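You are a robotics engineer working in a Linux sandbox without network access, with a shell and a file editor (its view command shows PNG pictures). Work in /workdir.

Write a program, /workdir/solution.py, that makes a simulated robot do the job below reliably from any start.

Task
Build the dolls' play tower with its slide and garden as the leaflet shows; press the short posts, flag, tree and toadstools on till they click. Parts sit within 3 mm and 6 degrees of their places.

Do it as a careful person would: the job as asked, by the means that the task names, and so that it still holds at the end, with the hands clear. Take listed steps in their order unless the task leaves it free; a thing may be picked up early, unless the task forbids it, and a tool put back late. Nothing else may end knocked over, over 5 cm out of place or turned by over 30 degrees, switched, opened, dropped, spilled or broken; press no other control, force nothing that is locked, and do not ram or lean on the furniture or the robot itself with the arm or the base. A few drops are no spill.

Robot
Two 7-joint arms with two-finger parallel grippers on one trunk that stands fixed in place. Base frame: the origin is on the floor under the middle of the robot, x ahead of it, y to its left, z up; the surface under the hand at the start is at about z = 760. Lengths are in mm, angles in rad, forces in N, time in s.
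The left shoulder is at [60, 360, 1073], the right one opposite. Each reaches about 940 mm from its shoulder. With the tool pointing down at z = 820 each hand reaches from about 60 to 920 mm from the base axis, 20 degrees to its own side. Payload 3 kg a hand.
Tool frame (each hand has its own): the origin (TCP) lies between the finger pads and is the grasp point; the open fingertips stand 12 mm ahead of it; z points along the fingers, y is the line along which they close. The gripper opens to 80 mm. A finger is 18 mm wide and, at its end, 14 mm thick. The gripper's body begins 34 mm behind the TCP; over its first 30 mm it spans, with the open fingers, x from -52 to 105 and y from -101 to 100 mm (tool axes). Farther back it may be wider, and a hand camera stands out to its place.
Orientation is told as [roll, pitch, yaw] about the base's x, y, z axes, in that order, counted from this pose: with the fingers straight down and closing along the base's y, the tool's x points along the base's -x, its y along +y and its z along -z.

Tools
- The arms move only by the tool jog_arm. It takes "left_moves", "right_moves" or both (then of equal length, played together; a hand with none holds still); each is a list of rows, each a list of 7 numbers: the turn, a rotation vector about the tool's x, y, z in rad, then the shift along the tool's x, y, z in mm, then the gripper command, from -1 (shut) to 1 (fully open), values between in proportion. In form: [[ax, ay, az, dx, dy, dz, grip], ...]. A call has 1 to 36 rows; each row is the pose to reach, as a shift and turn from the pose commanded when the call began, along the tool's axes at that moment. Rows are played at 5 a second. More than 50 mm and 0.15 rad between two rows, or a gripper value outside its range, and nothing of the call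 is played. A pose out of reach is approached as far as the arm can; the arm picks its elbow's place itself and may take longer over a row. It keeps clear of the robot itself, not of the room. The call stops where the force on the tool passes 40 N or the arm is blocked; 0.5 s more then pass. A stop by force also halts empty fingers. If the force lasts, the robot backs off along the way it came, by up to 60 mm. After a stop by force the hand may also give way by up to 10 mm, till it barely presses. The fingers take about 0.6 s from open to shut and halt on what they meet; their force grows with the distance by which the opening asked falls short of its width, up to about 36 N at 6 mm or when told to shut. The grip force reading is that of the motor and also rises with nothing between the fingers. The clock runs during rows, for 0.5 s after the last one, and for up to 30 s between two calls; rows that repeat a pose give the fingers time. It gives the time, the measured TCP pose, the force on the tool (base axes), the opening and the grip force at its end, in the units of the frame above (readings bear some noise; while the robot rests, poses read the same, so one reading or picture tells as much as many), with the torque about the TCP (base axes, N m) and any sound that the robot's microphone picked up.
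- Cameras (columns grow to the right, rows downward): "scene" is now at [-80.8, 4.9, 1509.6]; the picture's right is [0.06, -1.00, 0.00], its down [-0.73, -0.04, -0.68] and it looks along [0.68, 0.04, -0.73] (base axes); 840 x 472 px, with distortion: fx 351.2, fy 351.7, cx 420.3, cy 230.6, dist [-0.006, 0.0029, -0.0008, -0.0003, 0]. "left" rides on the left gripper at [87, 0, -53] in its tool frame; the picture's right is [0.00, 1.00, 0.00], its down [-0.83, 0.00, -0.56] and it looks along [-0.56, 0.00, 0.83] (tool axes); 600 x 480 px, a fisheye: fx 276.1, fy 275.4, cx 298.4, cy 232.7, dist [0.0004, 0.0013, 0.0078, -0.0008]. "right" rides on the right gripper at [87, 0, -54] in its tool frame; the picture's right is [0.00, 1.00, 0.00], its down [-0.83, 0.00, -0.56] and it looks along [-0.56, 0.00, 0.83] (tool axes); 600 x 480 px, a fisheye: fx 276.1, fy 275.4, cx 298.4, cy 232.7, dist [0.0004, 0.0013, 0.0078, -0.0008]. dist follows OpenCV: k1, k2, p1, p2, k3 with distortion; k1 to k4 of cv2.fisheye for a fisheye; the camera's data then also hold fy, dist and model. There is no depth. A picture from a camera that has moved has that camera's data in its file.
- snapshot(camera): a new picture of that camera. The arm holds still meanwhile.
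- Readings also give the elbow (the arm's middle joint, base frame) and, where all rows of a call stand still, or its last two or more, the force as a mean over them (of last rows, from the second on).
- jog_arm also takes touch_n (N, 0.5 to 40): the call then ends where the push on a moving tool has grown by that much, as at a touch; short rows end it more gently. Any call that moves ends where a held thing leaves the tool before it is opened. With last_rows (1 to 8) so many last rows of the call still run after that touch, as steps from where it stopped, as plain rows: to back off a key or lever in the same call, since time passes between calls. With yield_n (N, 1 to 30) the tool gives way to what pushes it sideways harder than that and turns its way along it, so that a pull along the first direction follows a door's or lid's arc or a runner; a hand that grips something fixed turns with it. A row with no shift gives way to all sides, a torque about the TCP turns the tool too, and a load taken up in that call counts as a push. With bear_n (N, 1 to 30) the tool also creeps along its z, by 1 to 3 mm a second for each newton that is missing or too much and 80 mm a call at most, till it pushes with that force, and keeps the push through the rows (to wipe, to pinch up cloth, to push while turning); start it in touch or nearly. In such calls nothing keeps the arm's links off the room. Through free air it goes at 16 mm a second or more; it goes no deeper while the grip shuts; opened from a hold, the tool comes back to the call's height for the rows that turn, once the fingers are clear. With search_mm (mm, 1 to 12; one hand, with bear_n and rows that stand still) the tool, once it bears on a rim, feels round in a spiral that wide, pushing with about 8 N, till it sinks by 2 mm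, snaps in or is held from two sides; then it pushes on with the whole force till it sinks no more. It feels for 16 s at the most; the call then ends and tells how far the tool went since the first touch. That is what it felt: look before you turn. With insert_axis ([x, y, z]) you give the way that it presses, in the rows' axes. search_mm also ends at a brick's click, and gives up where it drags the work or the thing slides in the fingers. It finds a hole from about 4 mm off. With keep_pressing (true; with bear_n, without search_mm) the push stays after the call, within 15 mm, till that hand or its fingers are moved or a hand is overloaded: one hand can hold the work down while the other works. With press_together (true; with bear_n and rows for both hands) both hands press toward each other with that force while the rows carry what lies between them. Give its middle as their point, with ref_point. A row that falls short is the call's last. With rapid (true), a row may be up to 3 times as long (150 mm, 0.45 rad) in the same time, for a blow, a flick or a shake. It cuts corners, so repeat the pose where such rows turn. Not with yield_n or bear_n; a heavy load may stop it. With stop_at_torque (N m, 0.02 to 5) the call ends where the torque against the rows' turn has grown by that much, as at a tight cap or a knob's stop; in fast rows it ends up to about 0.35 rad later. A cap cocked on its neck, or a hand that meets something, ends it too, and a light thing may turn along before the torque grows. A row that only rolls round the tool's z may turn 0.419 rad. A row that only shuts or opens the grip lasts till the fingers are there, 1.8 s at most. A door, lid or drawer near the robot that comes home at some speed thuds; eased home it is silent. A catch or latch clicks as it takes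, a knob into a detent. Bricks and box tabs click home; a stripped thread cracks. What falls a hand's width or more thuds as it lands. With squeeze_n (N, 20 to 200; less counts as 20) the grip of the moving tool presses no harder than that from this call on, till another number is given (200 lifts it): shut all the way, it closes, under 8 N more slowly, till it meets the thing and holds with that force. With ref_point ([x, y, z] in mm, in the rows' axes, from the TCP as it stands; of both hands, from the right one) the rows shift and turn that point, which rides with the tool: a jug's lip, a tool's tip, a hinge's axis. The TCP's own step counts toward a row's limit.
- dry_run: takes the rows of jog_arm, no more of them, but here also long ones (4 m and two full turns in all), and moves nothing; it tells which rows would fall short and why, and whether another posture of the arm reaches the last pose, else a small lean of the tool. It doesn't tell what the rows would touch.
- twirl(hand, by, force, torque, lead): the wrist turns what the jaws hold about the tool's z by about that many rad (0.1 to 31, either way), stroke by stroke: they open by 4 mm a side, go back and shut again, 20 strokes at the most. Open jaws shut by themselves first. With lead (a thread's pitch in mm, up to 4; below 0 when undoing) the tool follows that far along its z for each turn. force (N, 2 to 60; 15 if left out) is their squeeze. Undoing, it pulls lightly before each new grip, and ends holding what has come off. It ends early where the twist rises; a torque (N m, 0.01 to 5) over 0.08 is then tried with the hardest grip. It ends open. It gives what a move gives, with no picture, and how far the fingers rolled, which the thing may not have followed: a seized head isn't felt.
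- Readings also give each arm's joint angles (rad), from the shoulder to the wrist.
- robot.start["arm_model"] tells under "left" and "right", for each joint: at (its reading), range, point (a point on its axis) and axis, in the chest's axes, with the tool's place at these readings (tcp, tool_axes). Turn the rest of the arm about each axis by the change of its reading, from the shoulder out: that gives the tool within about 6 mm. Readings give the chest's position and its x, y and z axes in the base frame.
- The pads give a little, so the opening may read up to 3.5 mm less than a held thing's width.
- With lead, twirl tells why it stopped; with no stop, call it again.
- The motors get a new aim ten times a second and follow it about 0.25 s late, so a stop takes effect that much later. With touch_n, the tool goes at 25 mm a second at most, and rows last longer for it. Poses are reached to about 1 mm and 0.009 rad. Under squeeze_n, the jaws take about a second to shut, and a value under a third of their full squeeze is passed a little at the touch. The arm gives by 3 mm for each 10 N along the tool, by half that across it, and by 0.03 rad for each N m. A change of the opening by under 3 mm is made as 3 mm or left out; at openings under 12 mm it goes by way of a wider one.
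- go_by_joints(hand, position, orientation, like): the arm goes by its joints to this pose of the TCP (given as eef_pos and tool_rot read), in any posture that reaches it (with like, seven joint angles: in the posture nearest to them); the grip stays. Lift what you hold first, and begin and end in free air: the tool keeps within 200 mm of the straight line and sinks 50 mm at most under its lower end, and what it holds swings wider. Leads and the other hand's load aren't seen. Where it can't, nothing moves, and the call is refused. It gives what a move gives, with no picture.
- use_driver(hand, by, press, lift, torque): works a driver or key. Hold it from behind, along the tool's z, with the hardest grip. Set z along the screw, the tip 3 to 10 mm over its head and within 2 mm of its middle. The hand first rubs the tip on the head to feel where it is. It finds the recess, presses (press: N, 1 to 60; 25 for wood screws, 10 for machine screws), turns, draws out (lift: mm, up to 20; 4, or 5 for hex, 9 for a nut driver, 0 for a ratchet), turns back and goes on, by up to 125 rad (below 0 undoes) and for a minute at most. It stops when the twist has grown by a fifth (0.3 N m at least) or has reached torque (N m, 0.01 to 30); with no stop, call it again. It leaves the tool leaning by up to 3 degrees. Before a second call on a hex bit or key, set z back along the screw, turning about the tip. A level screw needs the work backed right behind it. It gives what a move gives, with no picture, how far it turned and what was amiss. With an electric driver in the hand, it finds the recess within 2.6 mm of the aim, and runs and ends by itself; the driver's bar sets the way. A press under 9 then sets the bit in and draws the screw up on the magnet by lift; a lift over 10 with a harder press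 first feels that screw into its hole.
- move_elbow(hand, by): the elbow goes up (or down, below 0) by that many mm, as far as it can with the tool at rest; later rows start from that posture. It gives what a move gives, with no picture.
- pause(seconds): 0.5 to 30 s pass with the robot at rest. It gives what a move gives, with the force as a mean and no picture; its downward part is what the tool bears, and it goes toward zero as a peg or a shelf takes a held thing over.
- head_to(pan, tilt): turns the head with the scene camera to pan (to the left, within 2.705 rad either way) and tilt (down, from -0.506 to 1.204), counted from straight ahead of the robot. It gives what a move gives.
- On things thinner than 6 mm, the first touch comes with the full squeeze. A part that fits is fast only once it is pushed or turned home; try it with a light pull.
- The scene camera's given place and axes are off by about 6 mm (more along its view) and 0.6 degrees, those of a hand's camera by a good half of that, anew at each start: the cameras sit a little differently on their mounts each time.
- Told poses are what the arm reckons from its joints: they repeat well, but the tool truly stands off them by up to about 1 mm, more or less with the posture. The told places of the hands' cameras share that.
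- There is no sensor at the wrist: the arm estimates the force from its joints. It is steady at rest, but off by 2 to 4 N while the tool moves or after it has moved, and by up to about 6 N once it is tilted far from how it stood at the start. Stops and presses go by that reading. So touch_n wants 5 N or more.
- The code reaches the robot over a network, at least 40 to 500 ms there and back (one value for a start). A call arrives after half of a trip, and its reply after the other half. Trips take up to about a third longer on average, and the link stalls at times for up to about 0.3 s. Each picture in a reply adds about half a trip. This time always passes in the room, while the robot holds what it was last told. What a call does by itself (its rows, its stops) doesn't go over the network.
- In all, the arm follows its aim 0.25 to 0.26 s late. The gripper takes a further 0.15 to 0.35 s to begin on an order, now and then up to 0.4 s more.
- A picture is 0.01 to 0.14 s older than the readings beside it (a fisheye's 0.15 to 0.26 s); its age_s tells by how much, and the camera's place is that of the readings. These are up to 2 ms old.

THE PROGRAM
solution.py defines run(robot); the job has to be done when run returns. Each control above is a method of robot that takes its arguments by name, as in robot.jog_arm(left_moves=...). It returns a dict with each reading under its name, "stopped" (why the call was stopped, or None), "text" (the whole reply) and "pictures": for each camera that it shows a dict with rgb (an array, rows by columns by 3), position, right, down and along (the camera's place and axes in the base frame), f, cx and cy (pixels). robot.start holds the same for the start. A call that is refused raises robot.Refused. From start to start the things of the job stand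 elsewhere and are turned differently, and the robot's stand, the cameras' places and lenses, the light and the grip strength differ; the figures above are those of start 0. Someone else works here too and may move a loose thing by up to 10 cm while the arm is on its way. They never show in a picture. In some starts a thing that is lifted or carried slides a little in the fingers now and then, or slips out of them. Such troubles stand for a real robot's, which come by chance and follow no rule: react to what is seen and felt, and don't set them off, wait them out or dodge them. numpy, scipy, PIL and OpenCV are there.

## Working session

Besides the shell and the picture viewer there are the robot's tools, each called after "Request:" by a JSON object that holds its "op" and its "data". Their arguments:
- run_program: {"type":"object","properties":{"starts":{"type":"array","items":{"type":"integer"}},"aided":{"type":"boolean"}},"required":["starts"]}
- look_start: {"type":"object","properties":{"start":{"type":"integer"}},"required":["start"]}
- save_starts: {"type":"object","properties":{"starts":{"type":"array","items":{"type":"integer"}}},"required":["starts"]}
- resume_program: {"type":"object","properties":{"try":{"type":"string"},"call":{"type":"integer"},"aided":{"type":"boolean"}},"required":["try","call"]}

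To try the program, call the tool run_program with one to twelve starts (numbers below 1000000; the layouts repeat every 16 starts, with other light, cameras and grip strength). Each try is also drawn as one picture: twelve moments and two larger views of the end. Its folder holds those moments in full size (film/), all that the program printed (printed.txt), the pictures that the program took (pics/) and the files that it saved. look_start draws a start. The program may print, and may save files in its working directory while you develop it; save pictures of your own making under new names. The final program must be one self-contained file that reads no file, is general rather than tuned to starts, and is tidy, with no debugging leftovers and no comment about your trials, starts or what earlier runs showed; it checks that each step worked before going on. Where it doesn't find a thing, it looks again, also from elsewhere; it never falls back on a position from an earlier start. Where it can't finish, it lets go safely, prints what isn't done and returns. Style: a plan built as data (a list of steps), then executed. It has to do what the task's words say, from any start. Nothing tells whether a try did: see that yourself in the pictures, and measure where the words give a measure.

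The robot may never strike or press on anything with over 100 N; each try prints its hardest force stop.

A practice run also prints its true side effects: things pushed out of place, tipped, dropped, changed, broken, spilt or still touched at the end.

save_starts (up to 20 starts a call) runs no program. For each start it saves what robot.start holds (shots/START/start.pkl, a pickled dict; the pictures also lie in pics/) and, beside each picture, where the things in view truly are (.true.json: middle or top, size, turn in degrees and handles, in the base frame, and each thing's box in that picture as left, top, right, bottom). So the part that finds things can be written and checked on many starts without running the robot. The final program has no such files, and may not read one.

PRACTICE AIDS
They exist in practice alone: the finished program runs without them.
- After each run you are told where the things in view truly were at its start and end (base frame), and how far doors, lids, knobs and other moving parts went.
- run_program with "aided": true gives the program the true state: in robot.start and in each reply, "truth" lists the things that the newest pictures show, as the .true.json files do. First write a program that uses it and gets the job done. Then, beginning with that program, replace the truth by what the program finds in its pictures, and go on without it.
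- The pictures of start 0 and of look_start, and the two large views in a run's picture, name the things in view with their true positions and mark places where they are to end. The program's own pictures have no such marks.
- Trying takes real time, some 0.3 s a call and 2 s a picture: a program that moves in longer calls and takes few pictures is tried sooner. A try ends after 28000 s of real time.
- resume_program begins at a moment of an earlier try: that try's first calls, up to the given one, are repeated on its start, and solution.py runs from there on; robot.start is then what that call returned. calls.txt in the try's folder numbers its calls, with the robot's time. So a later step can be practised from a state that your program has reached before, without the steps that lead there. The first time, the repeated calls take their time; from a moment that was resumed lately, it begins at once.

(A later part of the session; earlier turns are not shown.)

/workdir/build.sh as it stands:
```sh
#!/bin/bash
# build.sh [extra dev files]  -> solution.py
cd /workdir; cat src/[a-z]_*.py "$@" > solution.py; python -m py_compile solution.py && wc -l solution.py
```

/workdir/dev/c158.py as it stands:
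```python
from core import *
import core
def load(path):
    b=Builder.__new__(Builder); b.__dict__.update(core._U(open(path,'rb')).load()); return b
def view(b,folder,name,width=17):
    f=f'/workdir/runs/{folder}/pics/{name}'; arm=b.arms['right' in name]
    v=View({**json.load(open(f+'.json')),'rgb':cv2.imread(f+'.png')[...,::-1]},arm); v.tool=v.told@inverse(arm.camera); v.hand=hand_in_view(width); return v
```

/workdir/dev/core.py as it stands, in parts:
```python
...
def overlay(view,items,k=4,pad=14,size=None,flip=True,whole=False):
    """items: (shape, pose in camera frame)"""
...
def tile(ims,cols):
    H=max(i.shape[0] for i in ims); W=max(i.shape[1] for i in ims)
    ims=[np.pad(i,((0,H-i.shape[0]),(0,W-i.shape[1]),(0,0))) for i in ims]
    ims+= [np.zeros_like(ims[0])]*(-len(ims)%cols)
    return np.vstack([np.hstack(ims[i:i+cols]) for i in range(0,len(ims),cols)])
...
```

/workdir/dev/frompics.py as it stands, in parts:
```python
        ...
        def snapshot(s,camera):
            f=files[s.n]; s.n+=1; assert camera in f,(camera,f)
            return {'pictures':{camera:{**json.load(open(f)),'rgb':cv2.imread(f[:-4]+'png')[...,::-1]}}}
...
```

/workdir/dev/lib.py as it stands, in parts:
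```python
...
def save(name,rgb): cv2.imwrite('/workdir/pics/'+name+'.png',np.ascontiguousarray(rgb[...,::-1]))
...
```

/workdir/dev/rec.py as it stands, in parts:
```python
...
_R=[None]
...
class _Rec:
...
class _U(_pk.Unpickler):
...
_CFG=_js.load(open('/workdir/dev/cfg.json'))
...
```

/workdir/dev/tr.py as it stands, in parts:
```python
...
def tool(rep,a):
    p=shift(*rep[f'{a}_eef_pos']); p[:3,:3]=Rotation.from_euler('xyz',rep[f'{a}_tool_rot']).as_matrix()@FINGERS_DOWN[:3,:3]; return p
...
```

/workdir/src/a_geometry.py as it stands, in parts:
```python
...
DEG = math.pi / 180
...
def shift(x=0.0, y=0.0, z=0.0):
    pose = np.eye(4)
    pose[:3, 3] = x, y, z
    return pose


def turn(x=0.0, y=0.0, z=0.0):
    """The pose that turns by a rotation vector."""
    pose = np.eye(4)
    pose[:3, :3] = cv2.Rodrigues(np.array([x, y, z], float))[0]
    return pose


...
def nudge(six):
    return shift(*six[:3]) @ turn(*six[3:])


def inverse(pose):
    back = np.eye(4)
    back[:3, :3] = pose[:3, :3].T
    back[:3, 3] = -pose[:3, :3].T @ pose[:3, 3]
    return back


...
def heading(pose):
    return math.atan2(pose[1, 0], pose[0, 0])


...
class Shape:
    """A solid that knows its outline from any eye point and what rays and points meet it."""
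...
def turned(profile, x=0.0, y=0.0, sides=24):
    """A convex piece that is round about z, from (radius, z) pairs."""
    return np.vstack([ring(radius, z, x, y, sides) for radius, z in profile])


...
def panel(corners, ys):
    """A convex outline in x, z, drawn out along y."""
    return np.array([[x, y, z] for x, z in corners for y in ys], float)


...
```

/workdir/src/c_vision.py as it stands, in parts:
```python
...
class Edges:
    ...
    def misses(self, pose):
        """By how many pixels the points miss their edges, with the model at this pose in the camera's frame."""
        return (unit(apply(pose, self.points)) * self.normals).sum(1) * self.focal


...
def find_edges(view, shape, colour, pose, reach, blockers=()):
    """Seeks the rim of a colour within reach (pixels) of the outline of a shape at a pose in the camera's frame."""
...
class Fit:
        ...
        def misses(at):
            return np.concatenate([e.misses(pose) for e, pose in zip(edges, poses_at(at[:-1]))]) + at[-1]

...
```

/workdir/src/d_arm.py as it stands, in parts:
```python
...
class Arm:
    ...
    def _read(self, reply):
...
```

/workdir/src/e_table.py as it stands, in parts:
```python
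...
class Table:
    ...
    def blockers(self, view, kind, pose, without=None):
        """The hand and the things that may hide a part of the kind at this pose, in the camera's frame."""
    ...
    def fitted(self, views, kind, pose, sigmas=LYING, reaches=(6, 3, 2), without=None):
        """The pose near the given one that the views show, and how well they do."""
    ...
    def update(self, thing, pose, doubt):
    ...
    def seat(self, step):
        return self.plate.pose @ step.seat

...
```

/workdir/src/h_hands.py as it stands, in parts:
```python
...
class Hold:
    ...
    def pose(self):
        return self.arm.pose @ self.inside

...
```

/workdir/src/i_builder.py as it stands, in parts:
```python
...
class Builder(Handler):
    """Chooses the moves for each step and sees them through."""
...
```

View /workdir/pics/v.png

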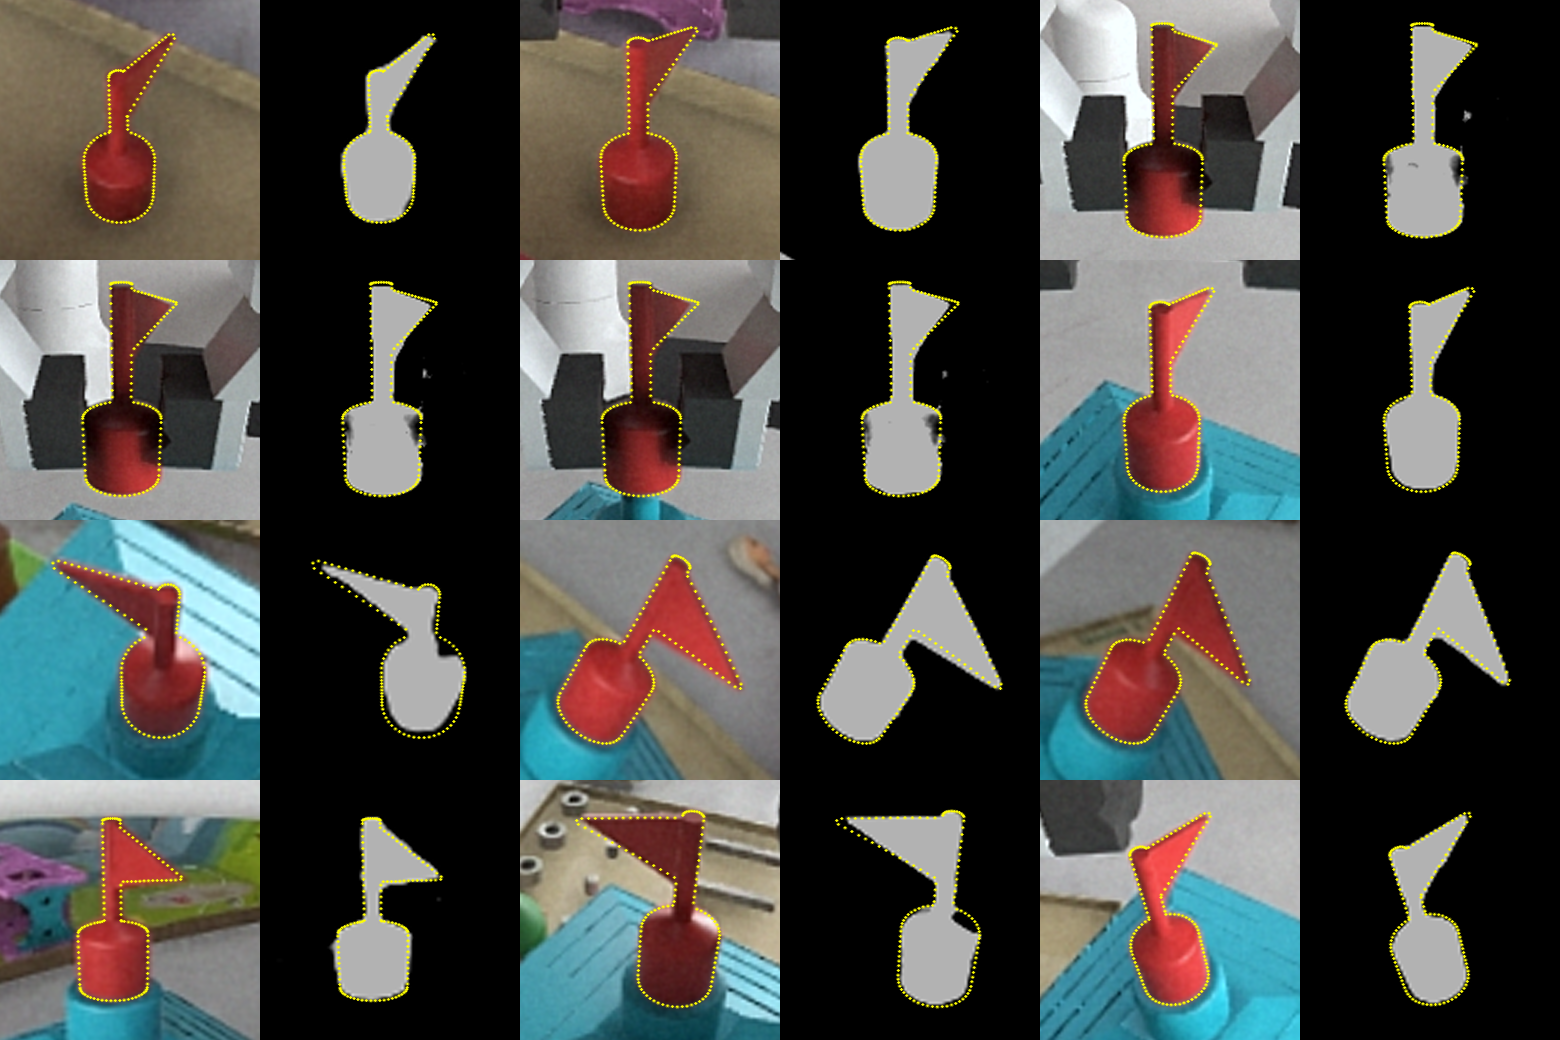

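```bash
cd /workdir && head -c 300 solution.py; echo; diff -rq src old/src_059; sed -n 95,259p src/d_arm.py; ls -la /tmp/s141.pkl
```

```text
def run(robot):
    for rep in (robot.start, robot.snapshot(camera="right")):
        print(rep.get("clock"), rep.get("right_eef_pos"), rep.get("right_tool_rot"), rep.get("right_ft_force"), rep.get("right_wrist_torque"), rep.get("right_width"), rep.get("stopped"))
        print([t for t in rep.get("
Files src/e_table.py and old/src_059/e_table.py differ

    def spin(self, pose):
        """About the angle of the last joint, counted alike for both arms."""
        inward = self._inward(pose[:3, 3], pose[:3, 2])
        middle = sum(SPIN_RANGE) / 2
        return wrap(self.side * math.atan2(inward @ pose[:3, 1], inward @ pose[:3, 0]) - middle) + middle

    def posed(self, position, axis, spin):
        """The tool's pose with this position, direction and angle of the last joint."""
        inward = self._inward(position, axis)
        pose = shift(*position)
        pose[:3, :3] = np.column_stack([inward, np.cross(axis, inward), axis])
        return pose @ turn(z=-self.side * spin)

    def gap_to_other(self, pose):
        x, y, _ = apply(pose, -UP * WRIST_BACK)
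        return math.dist((x, -self.side * y), PARKED_FOREARM)

    def reaches(self, pose, leeway=0.0):
        """Whether the pose is within the arm's limits, widened by so many mm or degrees."""
        return (SHORTEST_STRETCH - leeway < self.stretch(pose) < LONGEST_STRETCH + leeway
                and SPIN_RANGE[0] - leeway * DEG < self.spin(pose) < SPIN_RANGE[1] + leeway * DEG
                and pose[:3, 2] @ unit(apply(pose, -UP * WRIST_BACK) - self.shoulder) < math.cos(LEAST_BEND - leeway * DEG)
                and self.gap_to_other(pose) > ARM_GAP - leeway)

    def drawn_in(self, pose):
        """The pose, moved level toward the shoulder or away from it as far as is needed to reach it."""
        offset = self.wrist(pose) - self.shoulder
        least, most = (math.sqrt(max(span ** 2 - offset[2] ** 2, 0)) for span in (SHORTEST_STRETCH + 100, LONGEST_STRETCH - 2))
        return shift(*unit(offset[:2]) * np.clip(np.linalg.norm(offset[:2]), least, most) - offset[:2]) @ pose

    def forearm(self, pose):
        """Points along the forearm, from the wrist on, with the elbow up."""
        wrist = self.wrist(pose)
        span = np.linalg.norm(self.shoulder - wrist)
        along = (self.shoulder - wrist) / span
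        cosine = min((FOREARM ** 2 + span ** 2 - UPPER_ARM ** 2) / (2 * FOREARM * span), 1)
        direction = cosine * along + 0.5 * math.sqrt(1 - cosine ** 2) * unit(UP - along * along[2])
        return wrist + np.outer([0, 70, 140, 210], direction)

    def between(self, start, goal, share):
        """The pose a share of the way from start to goal that keeps the last joint in its range."""
        spins = self.spin(start), self.spin(goal)
        if angle_between(start, goal) < 0.3 and abs(spins[1] - spins[0]) < math.pi:
            return blend(start, goal, share)
        position, axis, spin = (a + (b - a) * share for a, b in ((start[:3, 3], goal[:3, 3]), (start[:3, 2], goal[:3, 2]), spins))
        return self.posed(position, unit(axis), spin)

    def through(self, waypoints, step, angle=0.14):
        """Poses through the waypoints, with the first of them, no farther apart than step and angle."""
        poses = waypoints[:1]
        for start, goal in zip(waypoints, waypoints[1:]):
            count, leg = math.ceil(max(distance(start, goal) / step, 1)), None
            while not leg or max(map(angle_between, leg, leg[1:])) > angle:
                leg = [self.between(start, goal, share) for share in np.linspace(0, 1, count + 1)]
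                count += 1 + count // 8
            if distance(start, goal) > 0.01 or angle_between(start, goal) > 1e-4:
                poses += leg[1:]
        return poses

    def outlook(self, target, distance_off, spin, tilt):
        """The tool's pose from which the camera looks at the target, as nearly as the arm reaches."""
        toward = target - self.shoulder
        pose = turn(z=math.atan2(toward[1], toward[0]) + self.side * spin) @ turn(y=tilt) @ FINGERS_DOWN
        pose[:3, 3] = target - apply(pose @ self.camera, UP * distance_off)
        return self.drawn_in(pose)

    def _rows(self, poses):
        steps = [inverse(self.pose) @ pose for pose in poses]
        return [[*map(float, rotation_vector(step)), *map(float, step[:3, 3]), self.opening / 40 - 1] for step in steps]

    def _order(self, control, **arguments):
        try:
            self._read(control(**arguments))
        except self.robot.Refused as refusal:
            raise Trouble(f"refused: {refusal}") from refusal

    def play(self, poses, **options):
        """Plays the poses as rows. Gives the reason if the arm stopped on the way."""
        for first in range(0, len(poses), 36):
            if first:
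                self.expect(poses[first - 1])
            self._order(self.robot.jog_arm, **{f"{self.name}_moves": self._rows(poses[first:first + 36])}, **options)
            if self.reply["stopped"]:
                return self.reply["stopped"]
        return None

    def raise_elbow(self):
        """Brings an elbow that has sunk to one side up again, where the reach and the room are reckoned for it."""
        along = unit(self.wrist(self.pose) - self.shoulder)
        out, up = (unit(way - along * (way @ along)) for way in (self.elbow - self.shoulder, UP))
        if out @ up < math.cos(GREATEST_SWIVEL):
            e0, p0 = self.elbow, self.pose; q0 = self.reply[f"{self.name}_joint angles"]  # dev
            self._order(self.robot.move_elbow, hand=self.name, by=300)
            trace("elbow", self.name, round(math.acos(out @ up) / DEG), e0.round(), self.elbow.round(), round(distance(p0, self.pose), 1), np.array(q0), np.array(self.reply[f"{self.name}_joint angles"]))

    def unwind(self, pose):
        """Goes to a pose in free air by the joints, into the posture that the reach is reckoned for."""
        orientation = Rotation.from_matrix((pose @ FINGERS_DOWN)[:3, :3]).as_euler("xyz")
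        q0, p0 = self.reply[f"{self.name}_joint angles"], self.pose  # dev
        self._order(self.robot.go_by_joints, hand=self.name, position=pose[:3, 3].tolist(), orientation=orientation.tolist(),
                    like=NEUTRAL_JOINTS)
        trace("unwound", self.name, np.array(q0), np.array(self.reply[f"{self.name}_joint angles"]), round(distance(p0, pose), 1), round(distance(self.pose, pose), 1), self.reply["stopped"])

    def path(self, waypoints, step):
        """Rows through the waypoints, easing round each."""
        poses = []
        for start, goal in zip([self.pose] + waypoints, waypoints):
            leg = self.through([start, goal], step)[1:]
            poses += leg + leg[-1:]
        return poses + waypoints[-1:]

    def expect(self, goal):
        if distance(self.pose, goal) > 10 or angle_between(self.pose, goal) > 0.07:
            trace("short", distance(self.pose, goal), angle_between(self.pose, goal), self.reply["text"][-300:])
            raise Trouble("the arm fell short")

    def move(self, waypoints, step):
        stopped = self.play(self.path(waypoints, step))
        if stopped:
            raise Trouble(stopped)
        self.expect(waypoints[-1])

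    def touch(self, poses, force):
        """Plays the poses till the force has grown by so much. Tells whether it has."""
        stopped = self.play(poses, touch_n=force)
        if stopped and TOUCHED not in stopped and OVERLOADED not in stopped:
            raise Trouble(stopped)
        return bool(stopped)

    def ease(self, waypoints, step=20.0):
        """Moves near things, and gives up if something resists twice in the same place."""
        poses, touched = self.path(waypoints, step), []
        while self.touch(poses, GUARD) and distance(self.pose, waypoints[-1]) > 2:
            trace("touched", round(distance(waypoints[-1], self.pose), 1), self.force)
            if len(touched) > 2 or any(distance(place, self.pose) < 2 for place in touched):
                raise Trouble("the hand met something")
            touched.append(self.pose)
            poses = poses[min(range(len(poses)), key=lambda k: distance(poses[k], self.pose)):]
        self.expect(waypoints[-1])

    def push(self, way, force):
        """Goes slowly along a vector till the force has grown by so much. Tells whether it has."""
        return self.touch(self.path([shift(*way) @ self.pose], 1.0), force)

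    def press(self, force):
        """Presses down from a touch, a little toward the shoulder, since the arm gives way outward under load."""
        inward = unit((self.shoulder - self.pose[:3, 3]) * [1, 1, 0])
        missing = max(force - max(self.force[2], 0), 5)
        start, way = self.pose, (0.15 * inward - UP) * (GIVE * missing + 3)
        if not self.push(way, missing):
            # Rows count from the pose that was asked, which now lies beyond the one that the hand has.
            self.play([shift(*(self.pose - start)[:3, 3] - way) @ self.pose])

    def grip(self, opening):
        self.opening = float(np.clip(opening, 0, FULL_OPENING))
        self.play([self.pose] * 2)

    def look(self):
        view = View(self.robot.snapshot(camera=self.name)["pictures"][self.name], self)
        self.pose = view.tool = view.told @ inverse(self.camera)
        view.hand = hand_in_view(self.width)
        return view


-rw-r--r-- 1 agent agent 91117 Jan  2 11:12 /tmp/s141.pkl
```

```bash
cd /workdir && cp old/clean_059.py solution.py && md5sum solution.py
```

```text
2bd5b2765010c307992719e6776be438  solution.py
```

Request:
{"op": "save_starts", "data": {"starts": [141]}}

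```text
shots/141: start.pkl, pics/000_scene.true.json, pics/000_right.true.json, pics/000_left.true.json
```

```bash
cd /workdir && cat > dev/x141.py <<'E'
def run(robot):
    r=_R[0]=_Rec(robot)
    b=Builder.__new__(Builder); b.__dict__.update(_U(open('/tmp/s141.pkl','rb')).load())
    arm=b.arms[1]; arm.robot=robot; arm._read(robot.start); arm.opening=0; arm.clicks=0
    def show(what):
        rep=arm.reply; pic=robot.snapshot(camera='right')
        T=[(t['name'],t['centre'],t['yaw'],t['tilt']) for t in pic.get('truth') or [] if 'flag' in t['name'] or 'roof' in t['name']]
        print(what,arm.pose[:3,3],round(heading(arm.pose)/DEG,2),arm.force,rep.get('right_wrist_torque'),arm.width,'clicks',arm.clicks,(rep.get('stopped') or '')[:40],T)
    show('start')
    for line in _CFG['do']:
        exec(line,globals(),{'arm':arm,'b':b,'robot':robot}); show(line)
E
echo '{"do":["arm.push(-UP*18.5,6)","arm.press(18)","arm.press(27)","arm.grip(26.4)","arm.ease([arm.pose@STAND_OFF])"]}' > dev/cfg.json; ./build.sh dev/rec.py dev/x141.py; sed -n 1,94p src/d_arm.py | grep -n -A22 "def _read"
```

```text
2717 solution.py
72:    def _read(self, reply):
73-        self.reply = reply
74-        self.pose = shift(*reply[f"{self.name}_eef_pos"])
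75-        self.pose[:3, :3] = Rotation.from_euler("xyz", reply[f"{self.name}_tool_rot"]).as_matrix() @ FINGERS_DOWN[:3, :3]
76-        self.width = reply[f"{self.name}_width"]
77-        self.force = np.array(reply[f"{self.name}_ft_force"], float)
78-        self.elbow = np.array(reply[f"{self.name}_elbow"], float)
79-        self.wound = abs(reply[f"{self.name}_joint angles"][0]) > WOUND
80-        self.clicks += any(sound in str(reply.get("heard")) for sound in ("snap", "click"))
81-        if reply.get("heard"):
82-            trace("heard", reply["heard"])
83-
84-    def _inward(self, position, axis):
85-        """The direction across the tool's axis in which the wrist joins the forearm."""
86-        toward = self.shoulder - position + WRIST_BACK * axis
87-        return unit(toward - axis * (toward @ axis))
88-
89-    def wrist(self, pose):
90-        position, axis = pose[:3, 3], pose[:3, 2]
91-        return position - WRIST_BACK * axis + WRIST_OFFSET * self._inward(position, axis)
92-
93-    def stretch(self, pose):
94-        return float(np.linalg.norm(self.wrist(pose) - self.shoulder))
```

Request:
{"op": "resume_program", "data": {"try": "060_start141", "call": 502, "aided": true}}

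```text
start 141: the program ran to its end; ended at 1136 s after 12 calls; force stops 0; side effects: none; picture: runs/065_start141/film.png
truly, at the start (base frame, mm): tower lawn plate middle [635.0, -103.0, 770.0], turned 162.0 degrees; toy sandpit middle [714.0, -401.0, 773.0], turned -88.0 degrees; tall post middle [550.0, 204.0, 808.0], turned -90.0 degrees; tall post middle [550.0, 160.0, 808.0], turned -90.0 degrees; tall post middle [550.0, 116.0, 808.0], turned -90.0 degrees; tall post middle [550.0, 72.0, 808.0], turned -90.0 degrees; tower deck middle [638.0, 168.0, 776.0], turned -90.0 degrees; slide chute middle [802.0, -353.0, 804.0], turned -88.0 degrees; toy ladder middle [711.0, -311.0, 804.0], turned 92.0 degrees; toy railing middle [638.0, 74.0, 787.0], turned 0.0 degrees; toy railing middle [776.0, 74.0, 787.0], turned 0.0 degrees; tower roof middle [776.0, 166.0, 794.0], turned -90.0 degrees; short post middle [505.0, 204.0, 804.0], turned -90.0 degrees; short post middle [505.0, 160.0, 804.0], turned -90.0 degrees; short post middle [505.0, 116.0, 804.0], turned -90.0 degrees; short post middle [505.0, 72.0, 804.0], turned -90.0 degrees
truly, at the end (base frame, mm): tower lawn plate middle [632.0, -105.0, 770.0], turned 162.0 degrees; toy sandpit middle [662.0, -138.0, 777.0], turned 162.0 degrees; tall post middle [611.0, -163.0, 878.0], turned -124.0 degrees; tall post middle [712.0, -112.0, 878.0], turned -123.0 degrees; tall post middle [687.0, -188.0, 878.0], turned -138.0 degrees; tall post middle [636.0, -87.0, 878.0], turned -90.0 degrees; tower deck middle [661.0, -137.0, 829.0], turned 72.0 degrees; slide chute middle [565.0, -105.0, 808.0], turned 162.0 degrees; toy ladder middle [720.0, -157.0, 808.0], turned -18.0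 degrees; toy railing middle [674.0, -96.0, 847.0], turned 162.0 degrees; toy railing middle [647.0, -178.0, 847.0], turned -18.0 degrees; tower roof middle [661.0, -138.0, 944.0], turned 162.0 degrees; short post middle [636.0, -87.0, 809.0], turned -34.0 degrees; short post middle [611.0, -163.0, 809.0], turned -80.0 degrees; short post middle [687.0, -188.0, 809.0], turned -122.0 degrees; short post middle [712.0, -112.0, 809.0], turned -123.0 degrees
start [ 660.5 -137.3  995. ] 12.12 [0.2 0.9 1.4] [-0.15, -0.05, 0.09] 14.5 clicks 0  [('tower roof', [661.0, -137.0, 944.0], 162.0, 0)]
arm.push(-UP*18.5,6) [ 661.2 -136.8  991.6] 12.12 [0.7 1.9 1.5] [-0.21, 0.03, 0.06] 14.5 clicks 0 stopped in row 8 (right hand): the force [('tower roof', [661.0, -137.0, 944.0], 162.0, 0)]
arm.press(18) [ 659.9 -137.2  983.3] 12.12 [-0.2  1.3  2. ] [-0.1, -0.03, 0.02] 14.5 clicks 1  [('tower roof', [658.0, -137.0, 944.0], 162.0, 0)]
arm.press(27) [ 660.  -137.1  983.3] 12.12 [1.2 2.  4.1] [-0.13, 0.05, -0.01] 14.5 clicks 1 stopped in row 17 (right hand): the forc [('tower roof', [658.0, -137.0, 944.0], 162.0, 0)]
arm.grip(26.4) [ 659.5 -137.9  982.3] 12.12 [0.  1.1 0.7] [-0.01, 0.01, 0.04] 26.5 clicks 1  [('tower roof', [661.0, -138.0, 944.0], 162.0, 0)]
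arm.ease([arm.pose@STAND_OFF]) [ 665.4 -135.9 1027.1] 12.12 [-1.2  0.8 -0.5] [0.01, -0.14, 0.01] 26.5 clicks 1  [('tower roof', [661.0, -138.0, 944.0], 162.0, 0)]
```

```bash
cd /workdir && sed -i "s/if 'flag' in t\['name'\] or 'roof' in t\['name'\]\]/if t['centre'][2]>900]/" dev/x141.py && echo '{"do":["arm.push(-UP*18.5,6)","arm.press(12)","arm.push(-UP*6,6)","arm.grip(26.4)","arm.ease([arm.pose@STAND_OFF])"]}' > dev/cfg.json; ./build.sh dev/rec.py dev/x141.py; grep -o "'name': '[^']*'" -h runs/063_start141/printed.txt | sort | uniq -c; cat dev/chk.py | head -30
```

```text
2717 solution.py
      2 'name': 'tower lawn plate'
      2 'name': 'tower roof'
"""offsets of the true end places (pasted) from their places on the plate"""
import numpy as np,sys
NOM={'sand':[(-38,22,90)],'post':[(-78,-18,0),(-78,62,0),(2,-18,0),(2,62,0)],'deck':[(-38,22,90)],'slide':[(63.6,22,360)],'ladder':[(-101,22,360,180)],
     'rail':[(-38,-21,180),(-38,65,180)],'roof':[(-38,22,90)],'flag':[(-31,22,360)],'trunk':[(92,-52,0)]}
for line in sys.stdin:
    if not line.strip(): continue
    name,*items=line.split('|'); px,py,pa=map(float,items[0].split()); c,s=np.cos(np.radians(pa)),np.sin(np.radians(pa)); out=[]
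    for it in items[1:]:
        k,x,y,a=it.split(); dx,dy=float(x)-px,float(y)-py; u,v=c*dx+s*dy,-s*dx+c*dy
        n=min(NOM[k],key=lambda n:np.hypot(u-n[0],v-n[1])); d=np.hypot(u-n[0],v-n[1])
        t=(float(a)-pa-(n[3] if len(n)>3 else 0)+n[2]/2)%n[2]-n[2]/2 if n[2] else 0
        out.append((d,abs(t),k))
    print(name,'worst mm',max(out)[2],round(max(out)[0],1),'worst deg',max(o[1] for o in out),[f'{k}:{d:.1f}' for d,t,k in out])
```

Request:
{"op": "resume_program", "data": {"try": "060_start141", "call": 502, "aided": true}}

```text
start 141: the program ran to its end; ended at 1133 s after 12 calls; force stops 0; side effects: none; picture: runs/066_start141/film.png
truly, at the start (base frame, mm): tower lawn plate middle [635.0, -103.0, 770.0], turned 162.0 degrees; toy sandpit middle [714.0, -401.0, 773.0], turned -88.0 degrees; tall post middle [550.0, 204.0, 808.0], turned -90.0 degrees; tall post middle [550.0, 160.0, 808.0], turned -90.0 degrees; tall post middle [550.0, 116.0, 808.0], turned -90.0 degrees; tall post middle [550.0, 72.0, 808.0], turned -90.0 degrees; tower deck middle [638.0, 168.0, 776.0], turned -90.0 degrees; slide chute middle [802.0, -353.0, 804.0], turned -88.0 degrees; toy ladder middle [711.0, -311.0, 804.0], turned 92.0 degrees; toy railing middle [638.0, 74.0, 787.0], turned 0.0 degrees; toy railing middle [776.0, 74.0, 787.0], turned 0.0 degrees; tower roof middle [776.0, 166.0, 794.0], turned -90.0 degrees; short post middle [505.0, 204.0, 804.0], turned -90.0 degrees; short post middle [505.0, 160.0, 804.0], turned -90.0 degrees; short post middle [505.0, 116.0, 804.0], turned -90.0 degrees; short post middle [505.0, 72.0, 804.0], turned -90.0 degrees
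truly, at the end (base frame, mm): tower lawn plate middle [632.0, -105.0, 770.0], turned 162.0 degrees; toy sandpit middle [662.0, -138.0, 777.0], turned 162.0 degrees; tall post middle [611.0, -163.0, 878.0], turned -124.0 degrees; tall post middle [712.0, -112.0, 878.0], turned -123.0 degrees; tall post middle [687.0, -188.0, 878.0], turned -138.0 degrees; tall post middle [636.0, -87.0, 878.0], turned -91.0 degrees; tower deck middle [661.0, -137.0, 829.0], turned 72.0 degrees; slide chute middle [565.0, -105.0, 808.0], turned 162.0 degrees; toy ladder middle [720.0, -157.0, 808.0], turned -18.0 degrees; toy railing middle [674.0, -96.0, 847.0], turned 162.0 degrees; tower roof middle [661.0, -138.0, 944.0], turned 162.0 degrees; short post middle [636.0, -87.0, 809.0], turned -34.0 degrees; short post middle [611.0, -163.0, 809.0], turned -80.0 degrees; short post middle [712.0, -112.0, 809.0], turned -123.0 degrees; toy flag middle [654.0, -136.0, 985.0], turned 167.0 degrees; toy tree trunk middle [561.0, -27.0, 802.0], turned -1.0 degrees
start [ 660.5 -137.3  995. ] 12.12 [0.2 0.9 1.4] [-0.15, -0.05, 0.09] 14.5 clicks 0  [('tower roof', [661.0, -137.0, 944.0], 162.0, 0), ('toy flag', [652.0, -136.0, 997.0], 167.0, 0)]
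arm.push(-UP*18.5,6) [ 661.7 -136.6  991.4] 12.07 [-0.1  0.9  0.2] [-0.1, -0.07, -0.02] 14.5 clicks 0 stopped in row 9 (right hand): the force [('tower roof', [661.0, -137.0, 944.0], 162.0, 0), ('toy flag', [653.0, -135.0, 993.0], 167.0, 0)]
arm.press(12) [ 659.1 -138.5  984.5] 12.07 [0.5 1.8 1. ] [-0.14, 0.14, 0.1] 14.5 clicks 0  [('tower roof', [657.0, -138.0, 944.0], 162.0, 0), ('toy flag', [650.0, -137.0, 986.0], 167.0, 0)]
arm.push(-UP*6,6) [ 660.3 -137.7  983.5] 12.07 [0.5 1.  2.2] [-0.15, 0.21, -0.02] 14.5 clicks 1 stopped in row 6 (right hand): the force [('tower roof', [658.0, -138.0, 944.0], 162.0, 0), ('toy flag', [651.0, -136.0, 985.0], 167.0, 0)]
arm.grip(26.4) [ 659.2 -137.5  983.5] 12.07 [0.5 1.7 0.3] [-0.24, 0.2, 0.03] 26.5 clicks 1  [('tower roof', [661.0, -138.0, 944.0], 162.0, 0), ('toy flag', [654.0, -136.0, 985.0], 167.0, 0)]
arm.ease([arm.pose@STAND_OFF]) [ 665.4 -136.6 1027.8] 12.07 [0.4 0.4 0. ] [-0.07, 0.06, 0.0] 26.5 clicks 1  [('tower roof', [661.0, -138.0, 944.0], 162.0, 0), ('toy flag', [654.0, -136.0, 985.0], 167.0, 0)]
```

```bash
cd /workdir && grep -o "{'name': 'toy flag'[^}]*}" -rh runs/0*/printed.txt runs/*/trace.txt 2>/dev/null | head -3; python - <<'E'
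import json,glob
for f in glob.glob('/workdir/shots/*/pics/*.true.json'):
    for t in json.load(open(f))['things']:
        if 'flag' in t['name']: print(f,t)
E
cat > dev/t141b.py <<'E'
from c158 import *
b=load('/tmp/s141.pkl'); t=b.table
flag=next(p for p in t.parts if p.kind is FLAG); t.parts=[flag]
F='060_start141'; ims=[]
step=next(s for s in PLAN if s.kind is FLAG); seat=t.seat(step); seat=shift(*seat[:3,3])@turn(z=167.3*DEG)
v=view(b,F,'548_right',15); p0=shift(659.2,-136.9,977.5)@turn(z=167.3*DEG)
p,r=t.fitted([v],FLAG,p0,(1,1,1.5,.01,.01,.0001),(6,3,2,2),flag); print(r.values,r.share); ims+=[overlay(v,[(FLAG.looks[0][0],inverse(v.pose)@p)],size=(520,620),pad=6)]
for n in ('560_right','562_right','590_left','643_right','647_right'):
    v=view(b,F,n,26 if n<'563' else 80); p,r=t.fitted([v],FLAG,seat,(5,5,3,.01,.01,.0001),(20,14,8,4,2,2),flag); print(n,r.values,round(r.share,2)); ims+=[overlay(v,[(FLAG.looks[0][0],inverse(v.pose)@p)],size=(520,620),pad=6)]
save('v',tile(ims,3))
E
python dev/t141b.py; sed -n 75,218p src/a_geometry.py
```

```text
[-0.04  0.07 -0.01 -0.   -0.   -0.  ] 0.8071449727096569
560_right [-3.32 -1.74  0.66  0.    0.   -0.  ] 0.84
562_right [-2.94 -2.05 -0.01  0.    0.    0.  ] 0.89
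590_left [-2.3  -0.37  0.34 -0.   -0.   -0.  ] 0.93
643_right [-4.74 -1.17 -0.8  -0.   -0.   -0.  ] 0.94
647_right [-5.79  1.14  0.87  0.    0.   -0.  ] 0.94
    return (angle + period / 2) % period - period / 2


def distance(a, b):
    return float(np.linalg.norm(a[:3, 3] - b[:3, 3]))


def angle_between(a, b):
    return float(np.linalg.norm(rotation_vector(inverse(a) @ b)))


def blend(a, b, share):
    """The pose that lies a share of the way from a to b."""
    pose = a @ turn(*rotation_vector(inverse(a) @ b) * share)
    pose[:3, 3] = a[:3, 3] + (b[:3, 3] - a[:3, 3]) * share
    return pose


# ---------------------------------------------------------------------------
# Shapes: unions of convex pieces
# ---------------------------------------------------------------------------

class Shape:
    """A solid that knows its outline from any eye point and what rays and points meet it."""

    def __init__(self, pieces, spacing=1.5):
        planes, self.first, samples = [], [], []
        for piece in pieces:
            hull = ConvexHull(piece)
            self.first.append(sum(map(len, planes)))
            planes.append(np.unique(hull.equations.round(6), axis=0))
            samples.append(self._edge_samples(hull, spacing))
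        self.pieces = pieces
        self.planes = np.vstack(planes).astype(np.float32)
        self.corners = np.vstack(pieces)
        samples = np.vstack(samples)
        samples = samples[self.gap(samples[:, :3]) > -0.05]
        self.points, self.tangents, self.side_a, self.side_b = np.hsplit(samples, 4)
        self.low, self.high = self.corners.min(0), self.corners.max(0)
        self.middle = (self.low + self.high) / 2
        self.radius = np.linalg.norm(self.corners - self.middle, axis=1).max()

    @staticmethod
    def _edge_samples(hull, spacing):
        face, corner = np.nonzero(hull.neighbors > np.arange(len(hull.simplices))[:, None])
        side_a = hull.equations[face, :3]
        side_b = hull.equations[hull.neighbors[face, corner], :3]
        start = hull.points[hull.simplices[face, (corner + 1) % 3]]
        run = hull.points[hull.simplices[face, (corner + 2) % 3]] - start
        count = np.ceil(np.linalg.norm(run, axis=1) / spacing).astype(int)
        count[(side_a * side_b).sum(1) > 1 - 1e-7] = 0
        edge = np.repeat(np.arange(len(count)), count)
        rank = np.arange(len(edge)) - (np.cumsum(count) - count)[edge] + 0.5
        step = run[edge] / count[edge, None]
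        return np.hstack([start[edge] + step * rank[:, None], step, side_a[edge], side_b[edge]])

    @cached_property
    def surface(self):
        """Points all over the surface, about 3 mm apart."""
        points, random = [self.corners, self.points], np.random.default_rng(0)
        for piece in self.pieces:
            faces = piece[ConvexHull(piece).simplices]
            areas = np.linalg.norm(np.cross(faces[:, 1] - faces[:, 0], faces[:, 2] - faces[:, 0]), axis=1) / 2
            faces = np.repeat(faces, (areas / 5).astype(int), axis=0)
            points.append((random.dirichlet((1, 1, 1), len(faces))[..., None] * faces).sum(1))
        points = np.vstack(points)
        points = points[np.unique((points / 3).round(), axis=0, return_index=True)[1]]
        return points[self.gap(points) > -0.05]

    def gap(self, points):
        """About how far the points are from the solid; below 0 inside."""
        heights = points.astype(np.float32) @ self.planes[:, :3].T + self.planes[:, 3]
        return np.maximum.reduceat(heights, self.first, axis=1).min(1)

    def entry(self, eye, rays):
        """How far from the eye each ray enters the solid; infinite where it misses."""
        slope = rays.astype(np.float32) @ self.planes[:, :3].T
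        slope[slope == 0] = 1e-9
        reach = -(self.planes[:, :3] @ eye.astype(np.float32) + self.planes[:, 3]) / slope
        enter = np.maximum.reduceat(np.where(slope < 0, reach, 0), self.first, axis=1)
        leave = np.minimum.reduceat(np.where(slope > 0, reach, np.inf), self.first, axis=1)
        return np.where(enter < leave, enter, np.inf).min(1)

    def outline(self, eye, most=500):
        """Points on the outline, their tangents, and the directions out of it."""
        sight = self.points - eye
        on_rim = np.flatnonzero(((sight * self.side_a).sum(1) > 0) != ((sight * self.side_b).sum(1) > 0))
        on_rim = on_rim[::len(on_rim) // (3 * most) + 1]
        rays = unit(sight[on_rim])
        outward = unit(np.cross(rays, self.tangents[on_rim]))
        outward *= np.sign((outward * (self.side_a + self.side_b)[on_rim]).sum(1))[:, None]
        free = np.isinf(self.entry(eye, rays + 0.001 * outward))
        free[free] = np.isinf(self.entry(eye, (rays + 0.008 * outward)[free]))
        return self.points[on_rim][free], self.tangents[on_rim][free], outward[free]


def ring(radius, z, x=0.0, y=0.0, sides=24):
    angles = (np.arange(sides) + 0.5) * 2 * math.pi / sides
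    return np.column_stack([x + radius * np.cos(angles), y + radius * np.sin(angles), np.full(sides, z)])


def turned(profile, x=0.0, y=0.0, sides=24):
    """A convex piece that is round about z, from (radius, z) pairs."""
    return np.vstack([ring(radius, z, x, y, sides) for radius, z in profile])


def box(xs, ys, zs):
    return np.array([[x, y, z] for x in xs for y in ys for z in zs], float)


def slab(corners, zs):
    """A convex outline in x, y, drawn out along z."""
    return np.array([[x, y, z] for x, y in corners for z in zs], float)


def panel(corners, ys):
    """A convex outline in x, z, drawn out along y."""
    return np.array([[x, y, z] for x, z in corners for y in ys], float)


def rounded(half_x, half_y, radius):
    """The outline of a rectangle with round corners."""
    arc = np.linspace(0, math.pi / 2, 6)
    return [(sx * (half_x - radius + radius * math.cos(a)), sy * (half_y - radius + radius * math.sin(a)))
            for sx in (-1, 1) for sy in (-1, 1) for a in arc]


def rod(radius, low, high, x=0.0, y=0.0):
    return turned([(radius, low), (radius, high)], x, y)


def both_sides(corners, inner, outer):
    return [panel(corners, (inner, outer)), panel(corners, (-inner, -outer))]


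def strip(upper, lower):
    """The four-cornered pieces of the band between two lines of points."""
    return [[upper[k], upper[k + 1], lower[k + 1], lower[k]] for k in range(len(upper) - 1)]


def fourfold(pieces):
    return [apply(turn(z=k * math.pi / 2), piece) for k in range(4) for piece in pieces]
```

View /workdir/pics/v.png

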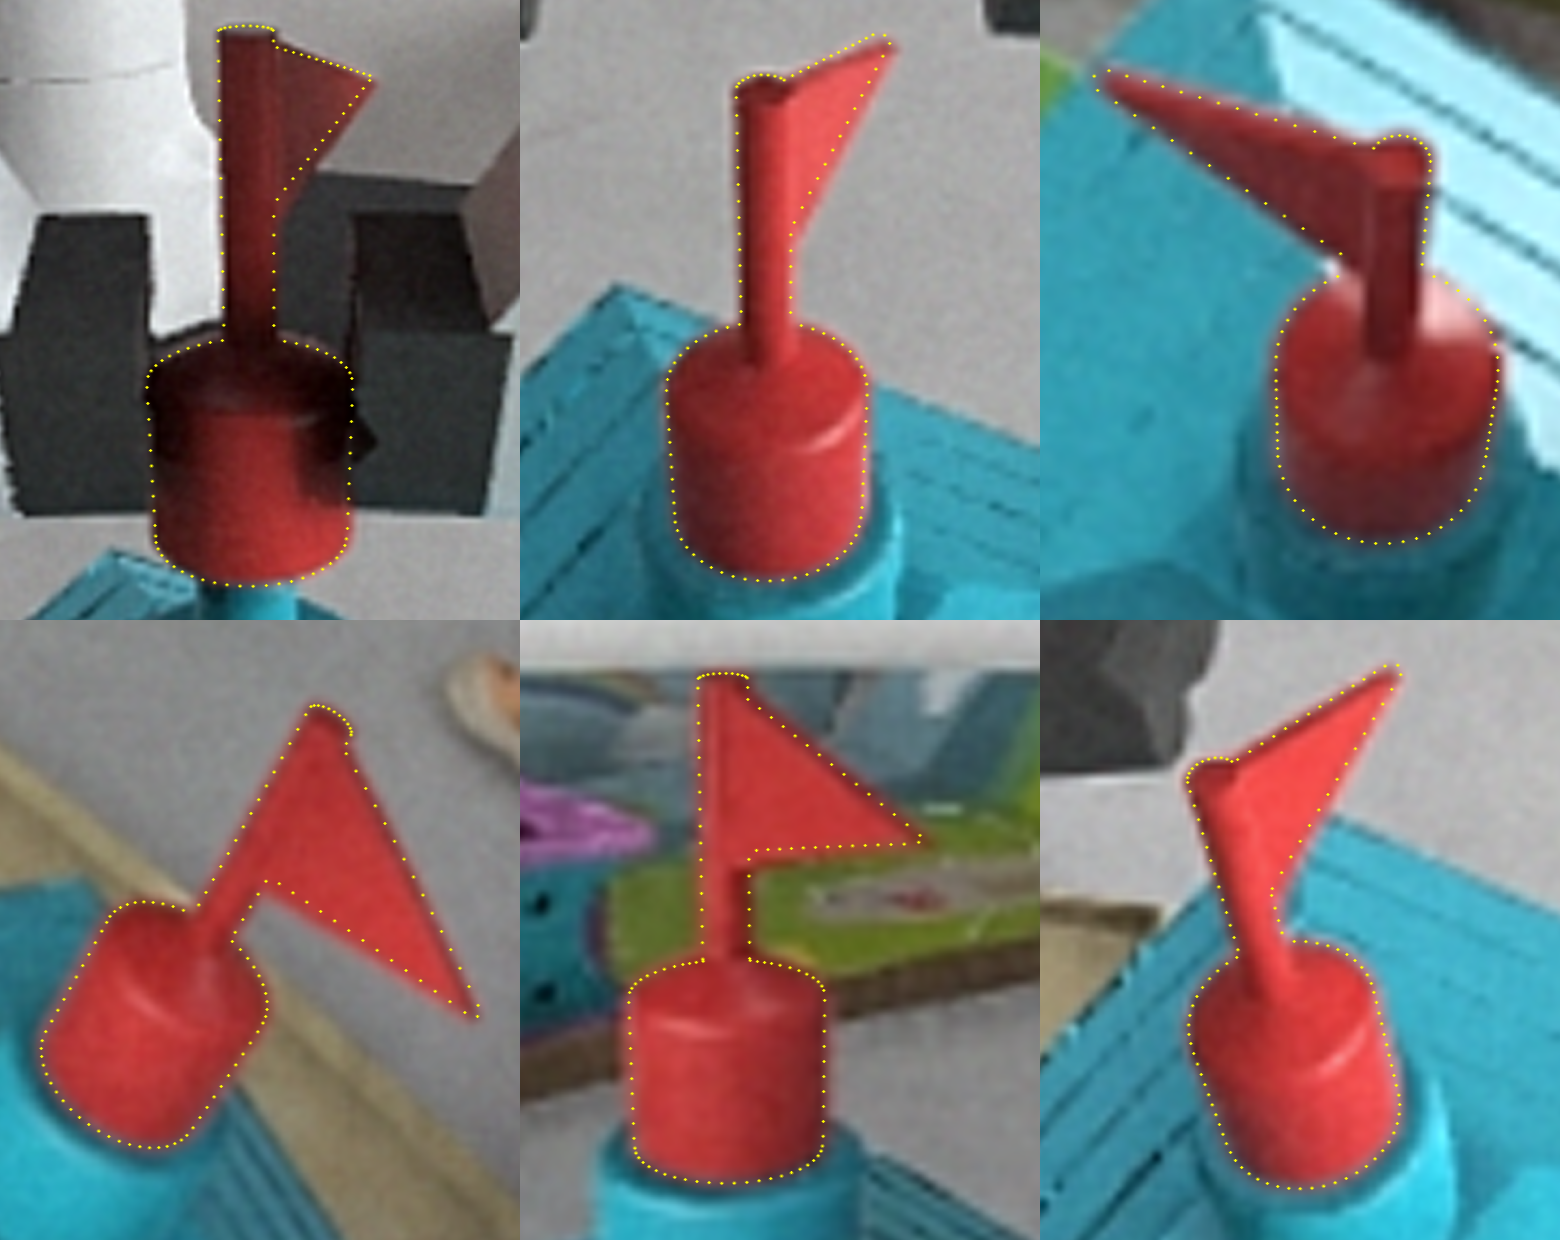

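```bash
cd /workdir && cat > dev/t141c.py <<'E'
from c158 import *
from scipy.optimize import minimize
b=load('/tmp/s141.pkl'); t=b.table
flag=next(p for p in t.parts if p.kind is FLAG); t.parts=[flag]
F='060_start141'
step=next(s for s in PLAN if s.kind is FLAG); seat=shift(*t.seat(step)[:3,3])@turn(z=167.3*DEG)
D=[]
for n,z in (('544_right',1022.2),('546_right',988.3),('548_right',977.5)):
    v=view(b,F,n,15)
    if n[:3]=='544': v8=view(b,F,'548_right',15); ins=inverse(v8.tool)@shift(659.2,-136.9,977.5)@turn(z=167.3*DEG)
    p,r=t.fitted([v],FLAG,v.tool@ins,(1,1,1.5,.01,.01,.0001),(6,3,2,2),flag); D.append((v,p,t.blockers(v,FLAG,p,flag)))
for n in ('560_right','562_right','590_left','618_left','643_right','645_right','647_right'):
    v=view(b,F,n,26 if n<'563' else 80); p,r=t.fitted([v],FLAG,seat,(5,5,3,.01,.01,.0001),(20,14,8,4,2,2),flag); D.append((v,p,t.blockers(v,FLAG,p,flag)))
def shape(q):
    zl,zh,xt,zt,th,rp,top=q
    return Shape([turned([(7.6, 0), (7.6, 13.7), (2, 16)]), rod(rp, 16, top), panel([(0, zl), (xt, zt), (0, zh)], (-th, th))])
def cost(q,verbose=False):
    S=shape(q); tot=0
    for v,p,B in D:
        C=inverse(v.pose)@p
        r=fit([(v,S,'red',B)],lambda x:[C@nudge(x)],(1,1,1.5,.005,.005,.0001),(3,2),None,.25)
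        e=find_edges(v,S,'red',C@nudge(r.values),3,B); m=e.misses(C@nudge(r.values))
        c=e.weights@np.log1p((m/.5)**2)/e.weights.sum(); tot+=c
        if verbose:
            r2=fit([(v,S,'red',B)],lambda x:[C@nudge(x)],(1,1,1.5,.01,.012,.3),(6,3,2,2),None,.6); print(f'{c:.2f}/{r2.values[5]/DEG:.1f}',end=' ')
    if verbose: print(tot)
    return tot
q=np.array([26,39.5,22,32.5,.7,1.8,40.2]); cost(q,True)
st=np.array([1,.7,.7,.5,.2,.1,.3])
res=minimize(lambda u:cost(q+u*st),np.zeros(7),method='Nelder-Mead',options=dict(initial_simplex=np.vstack([np.zeros(7),np.diag([-1.5,1,1,-1,1,1,-1])]),maxfev=350))
print(q+res.x*st); cost(q+res.x*st,True)
E
timeout 570 python dev/t141c.py
```

```text
0.91/-4.1 0.97/-3.8 0.90/-4.0 0.72/-3.3 0.53/0.4 0.59/-1.5 0.58/-0.8 0.66/-0.5 0.99/5.2 0.49/-1.0 7.335148713894426
[24.43 39.95 21.37 32.03  0.99  1.95 40.18]
0.32/-1.1 0.35/-0.9 0.28/-0.9 0.35/-0.8 0.43/-1.1 0.18/0.5 0.16/0.3 0.44/0.3 0.74/-0.9 0.20/1.1 3.4415563846187456
```

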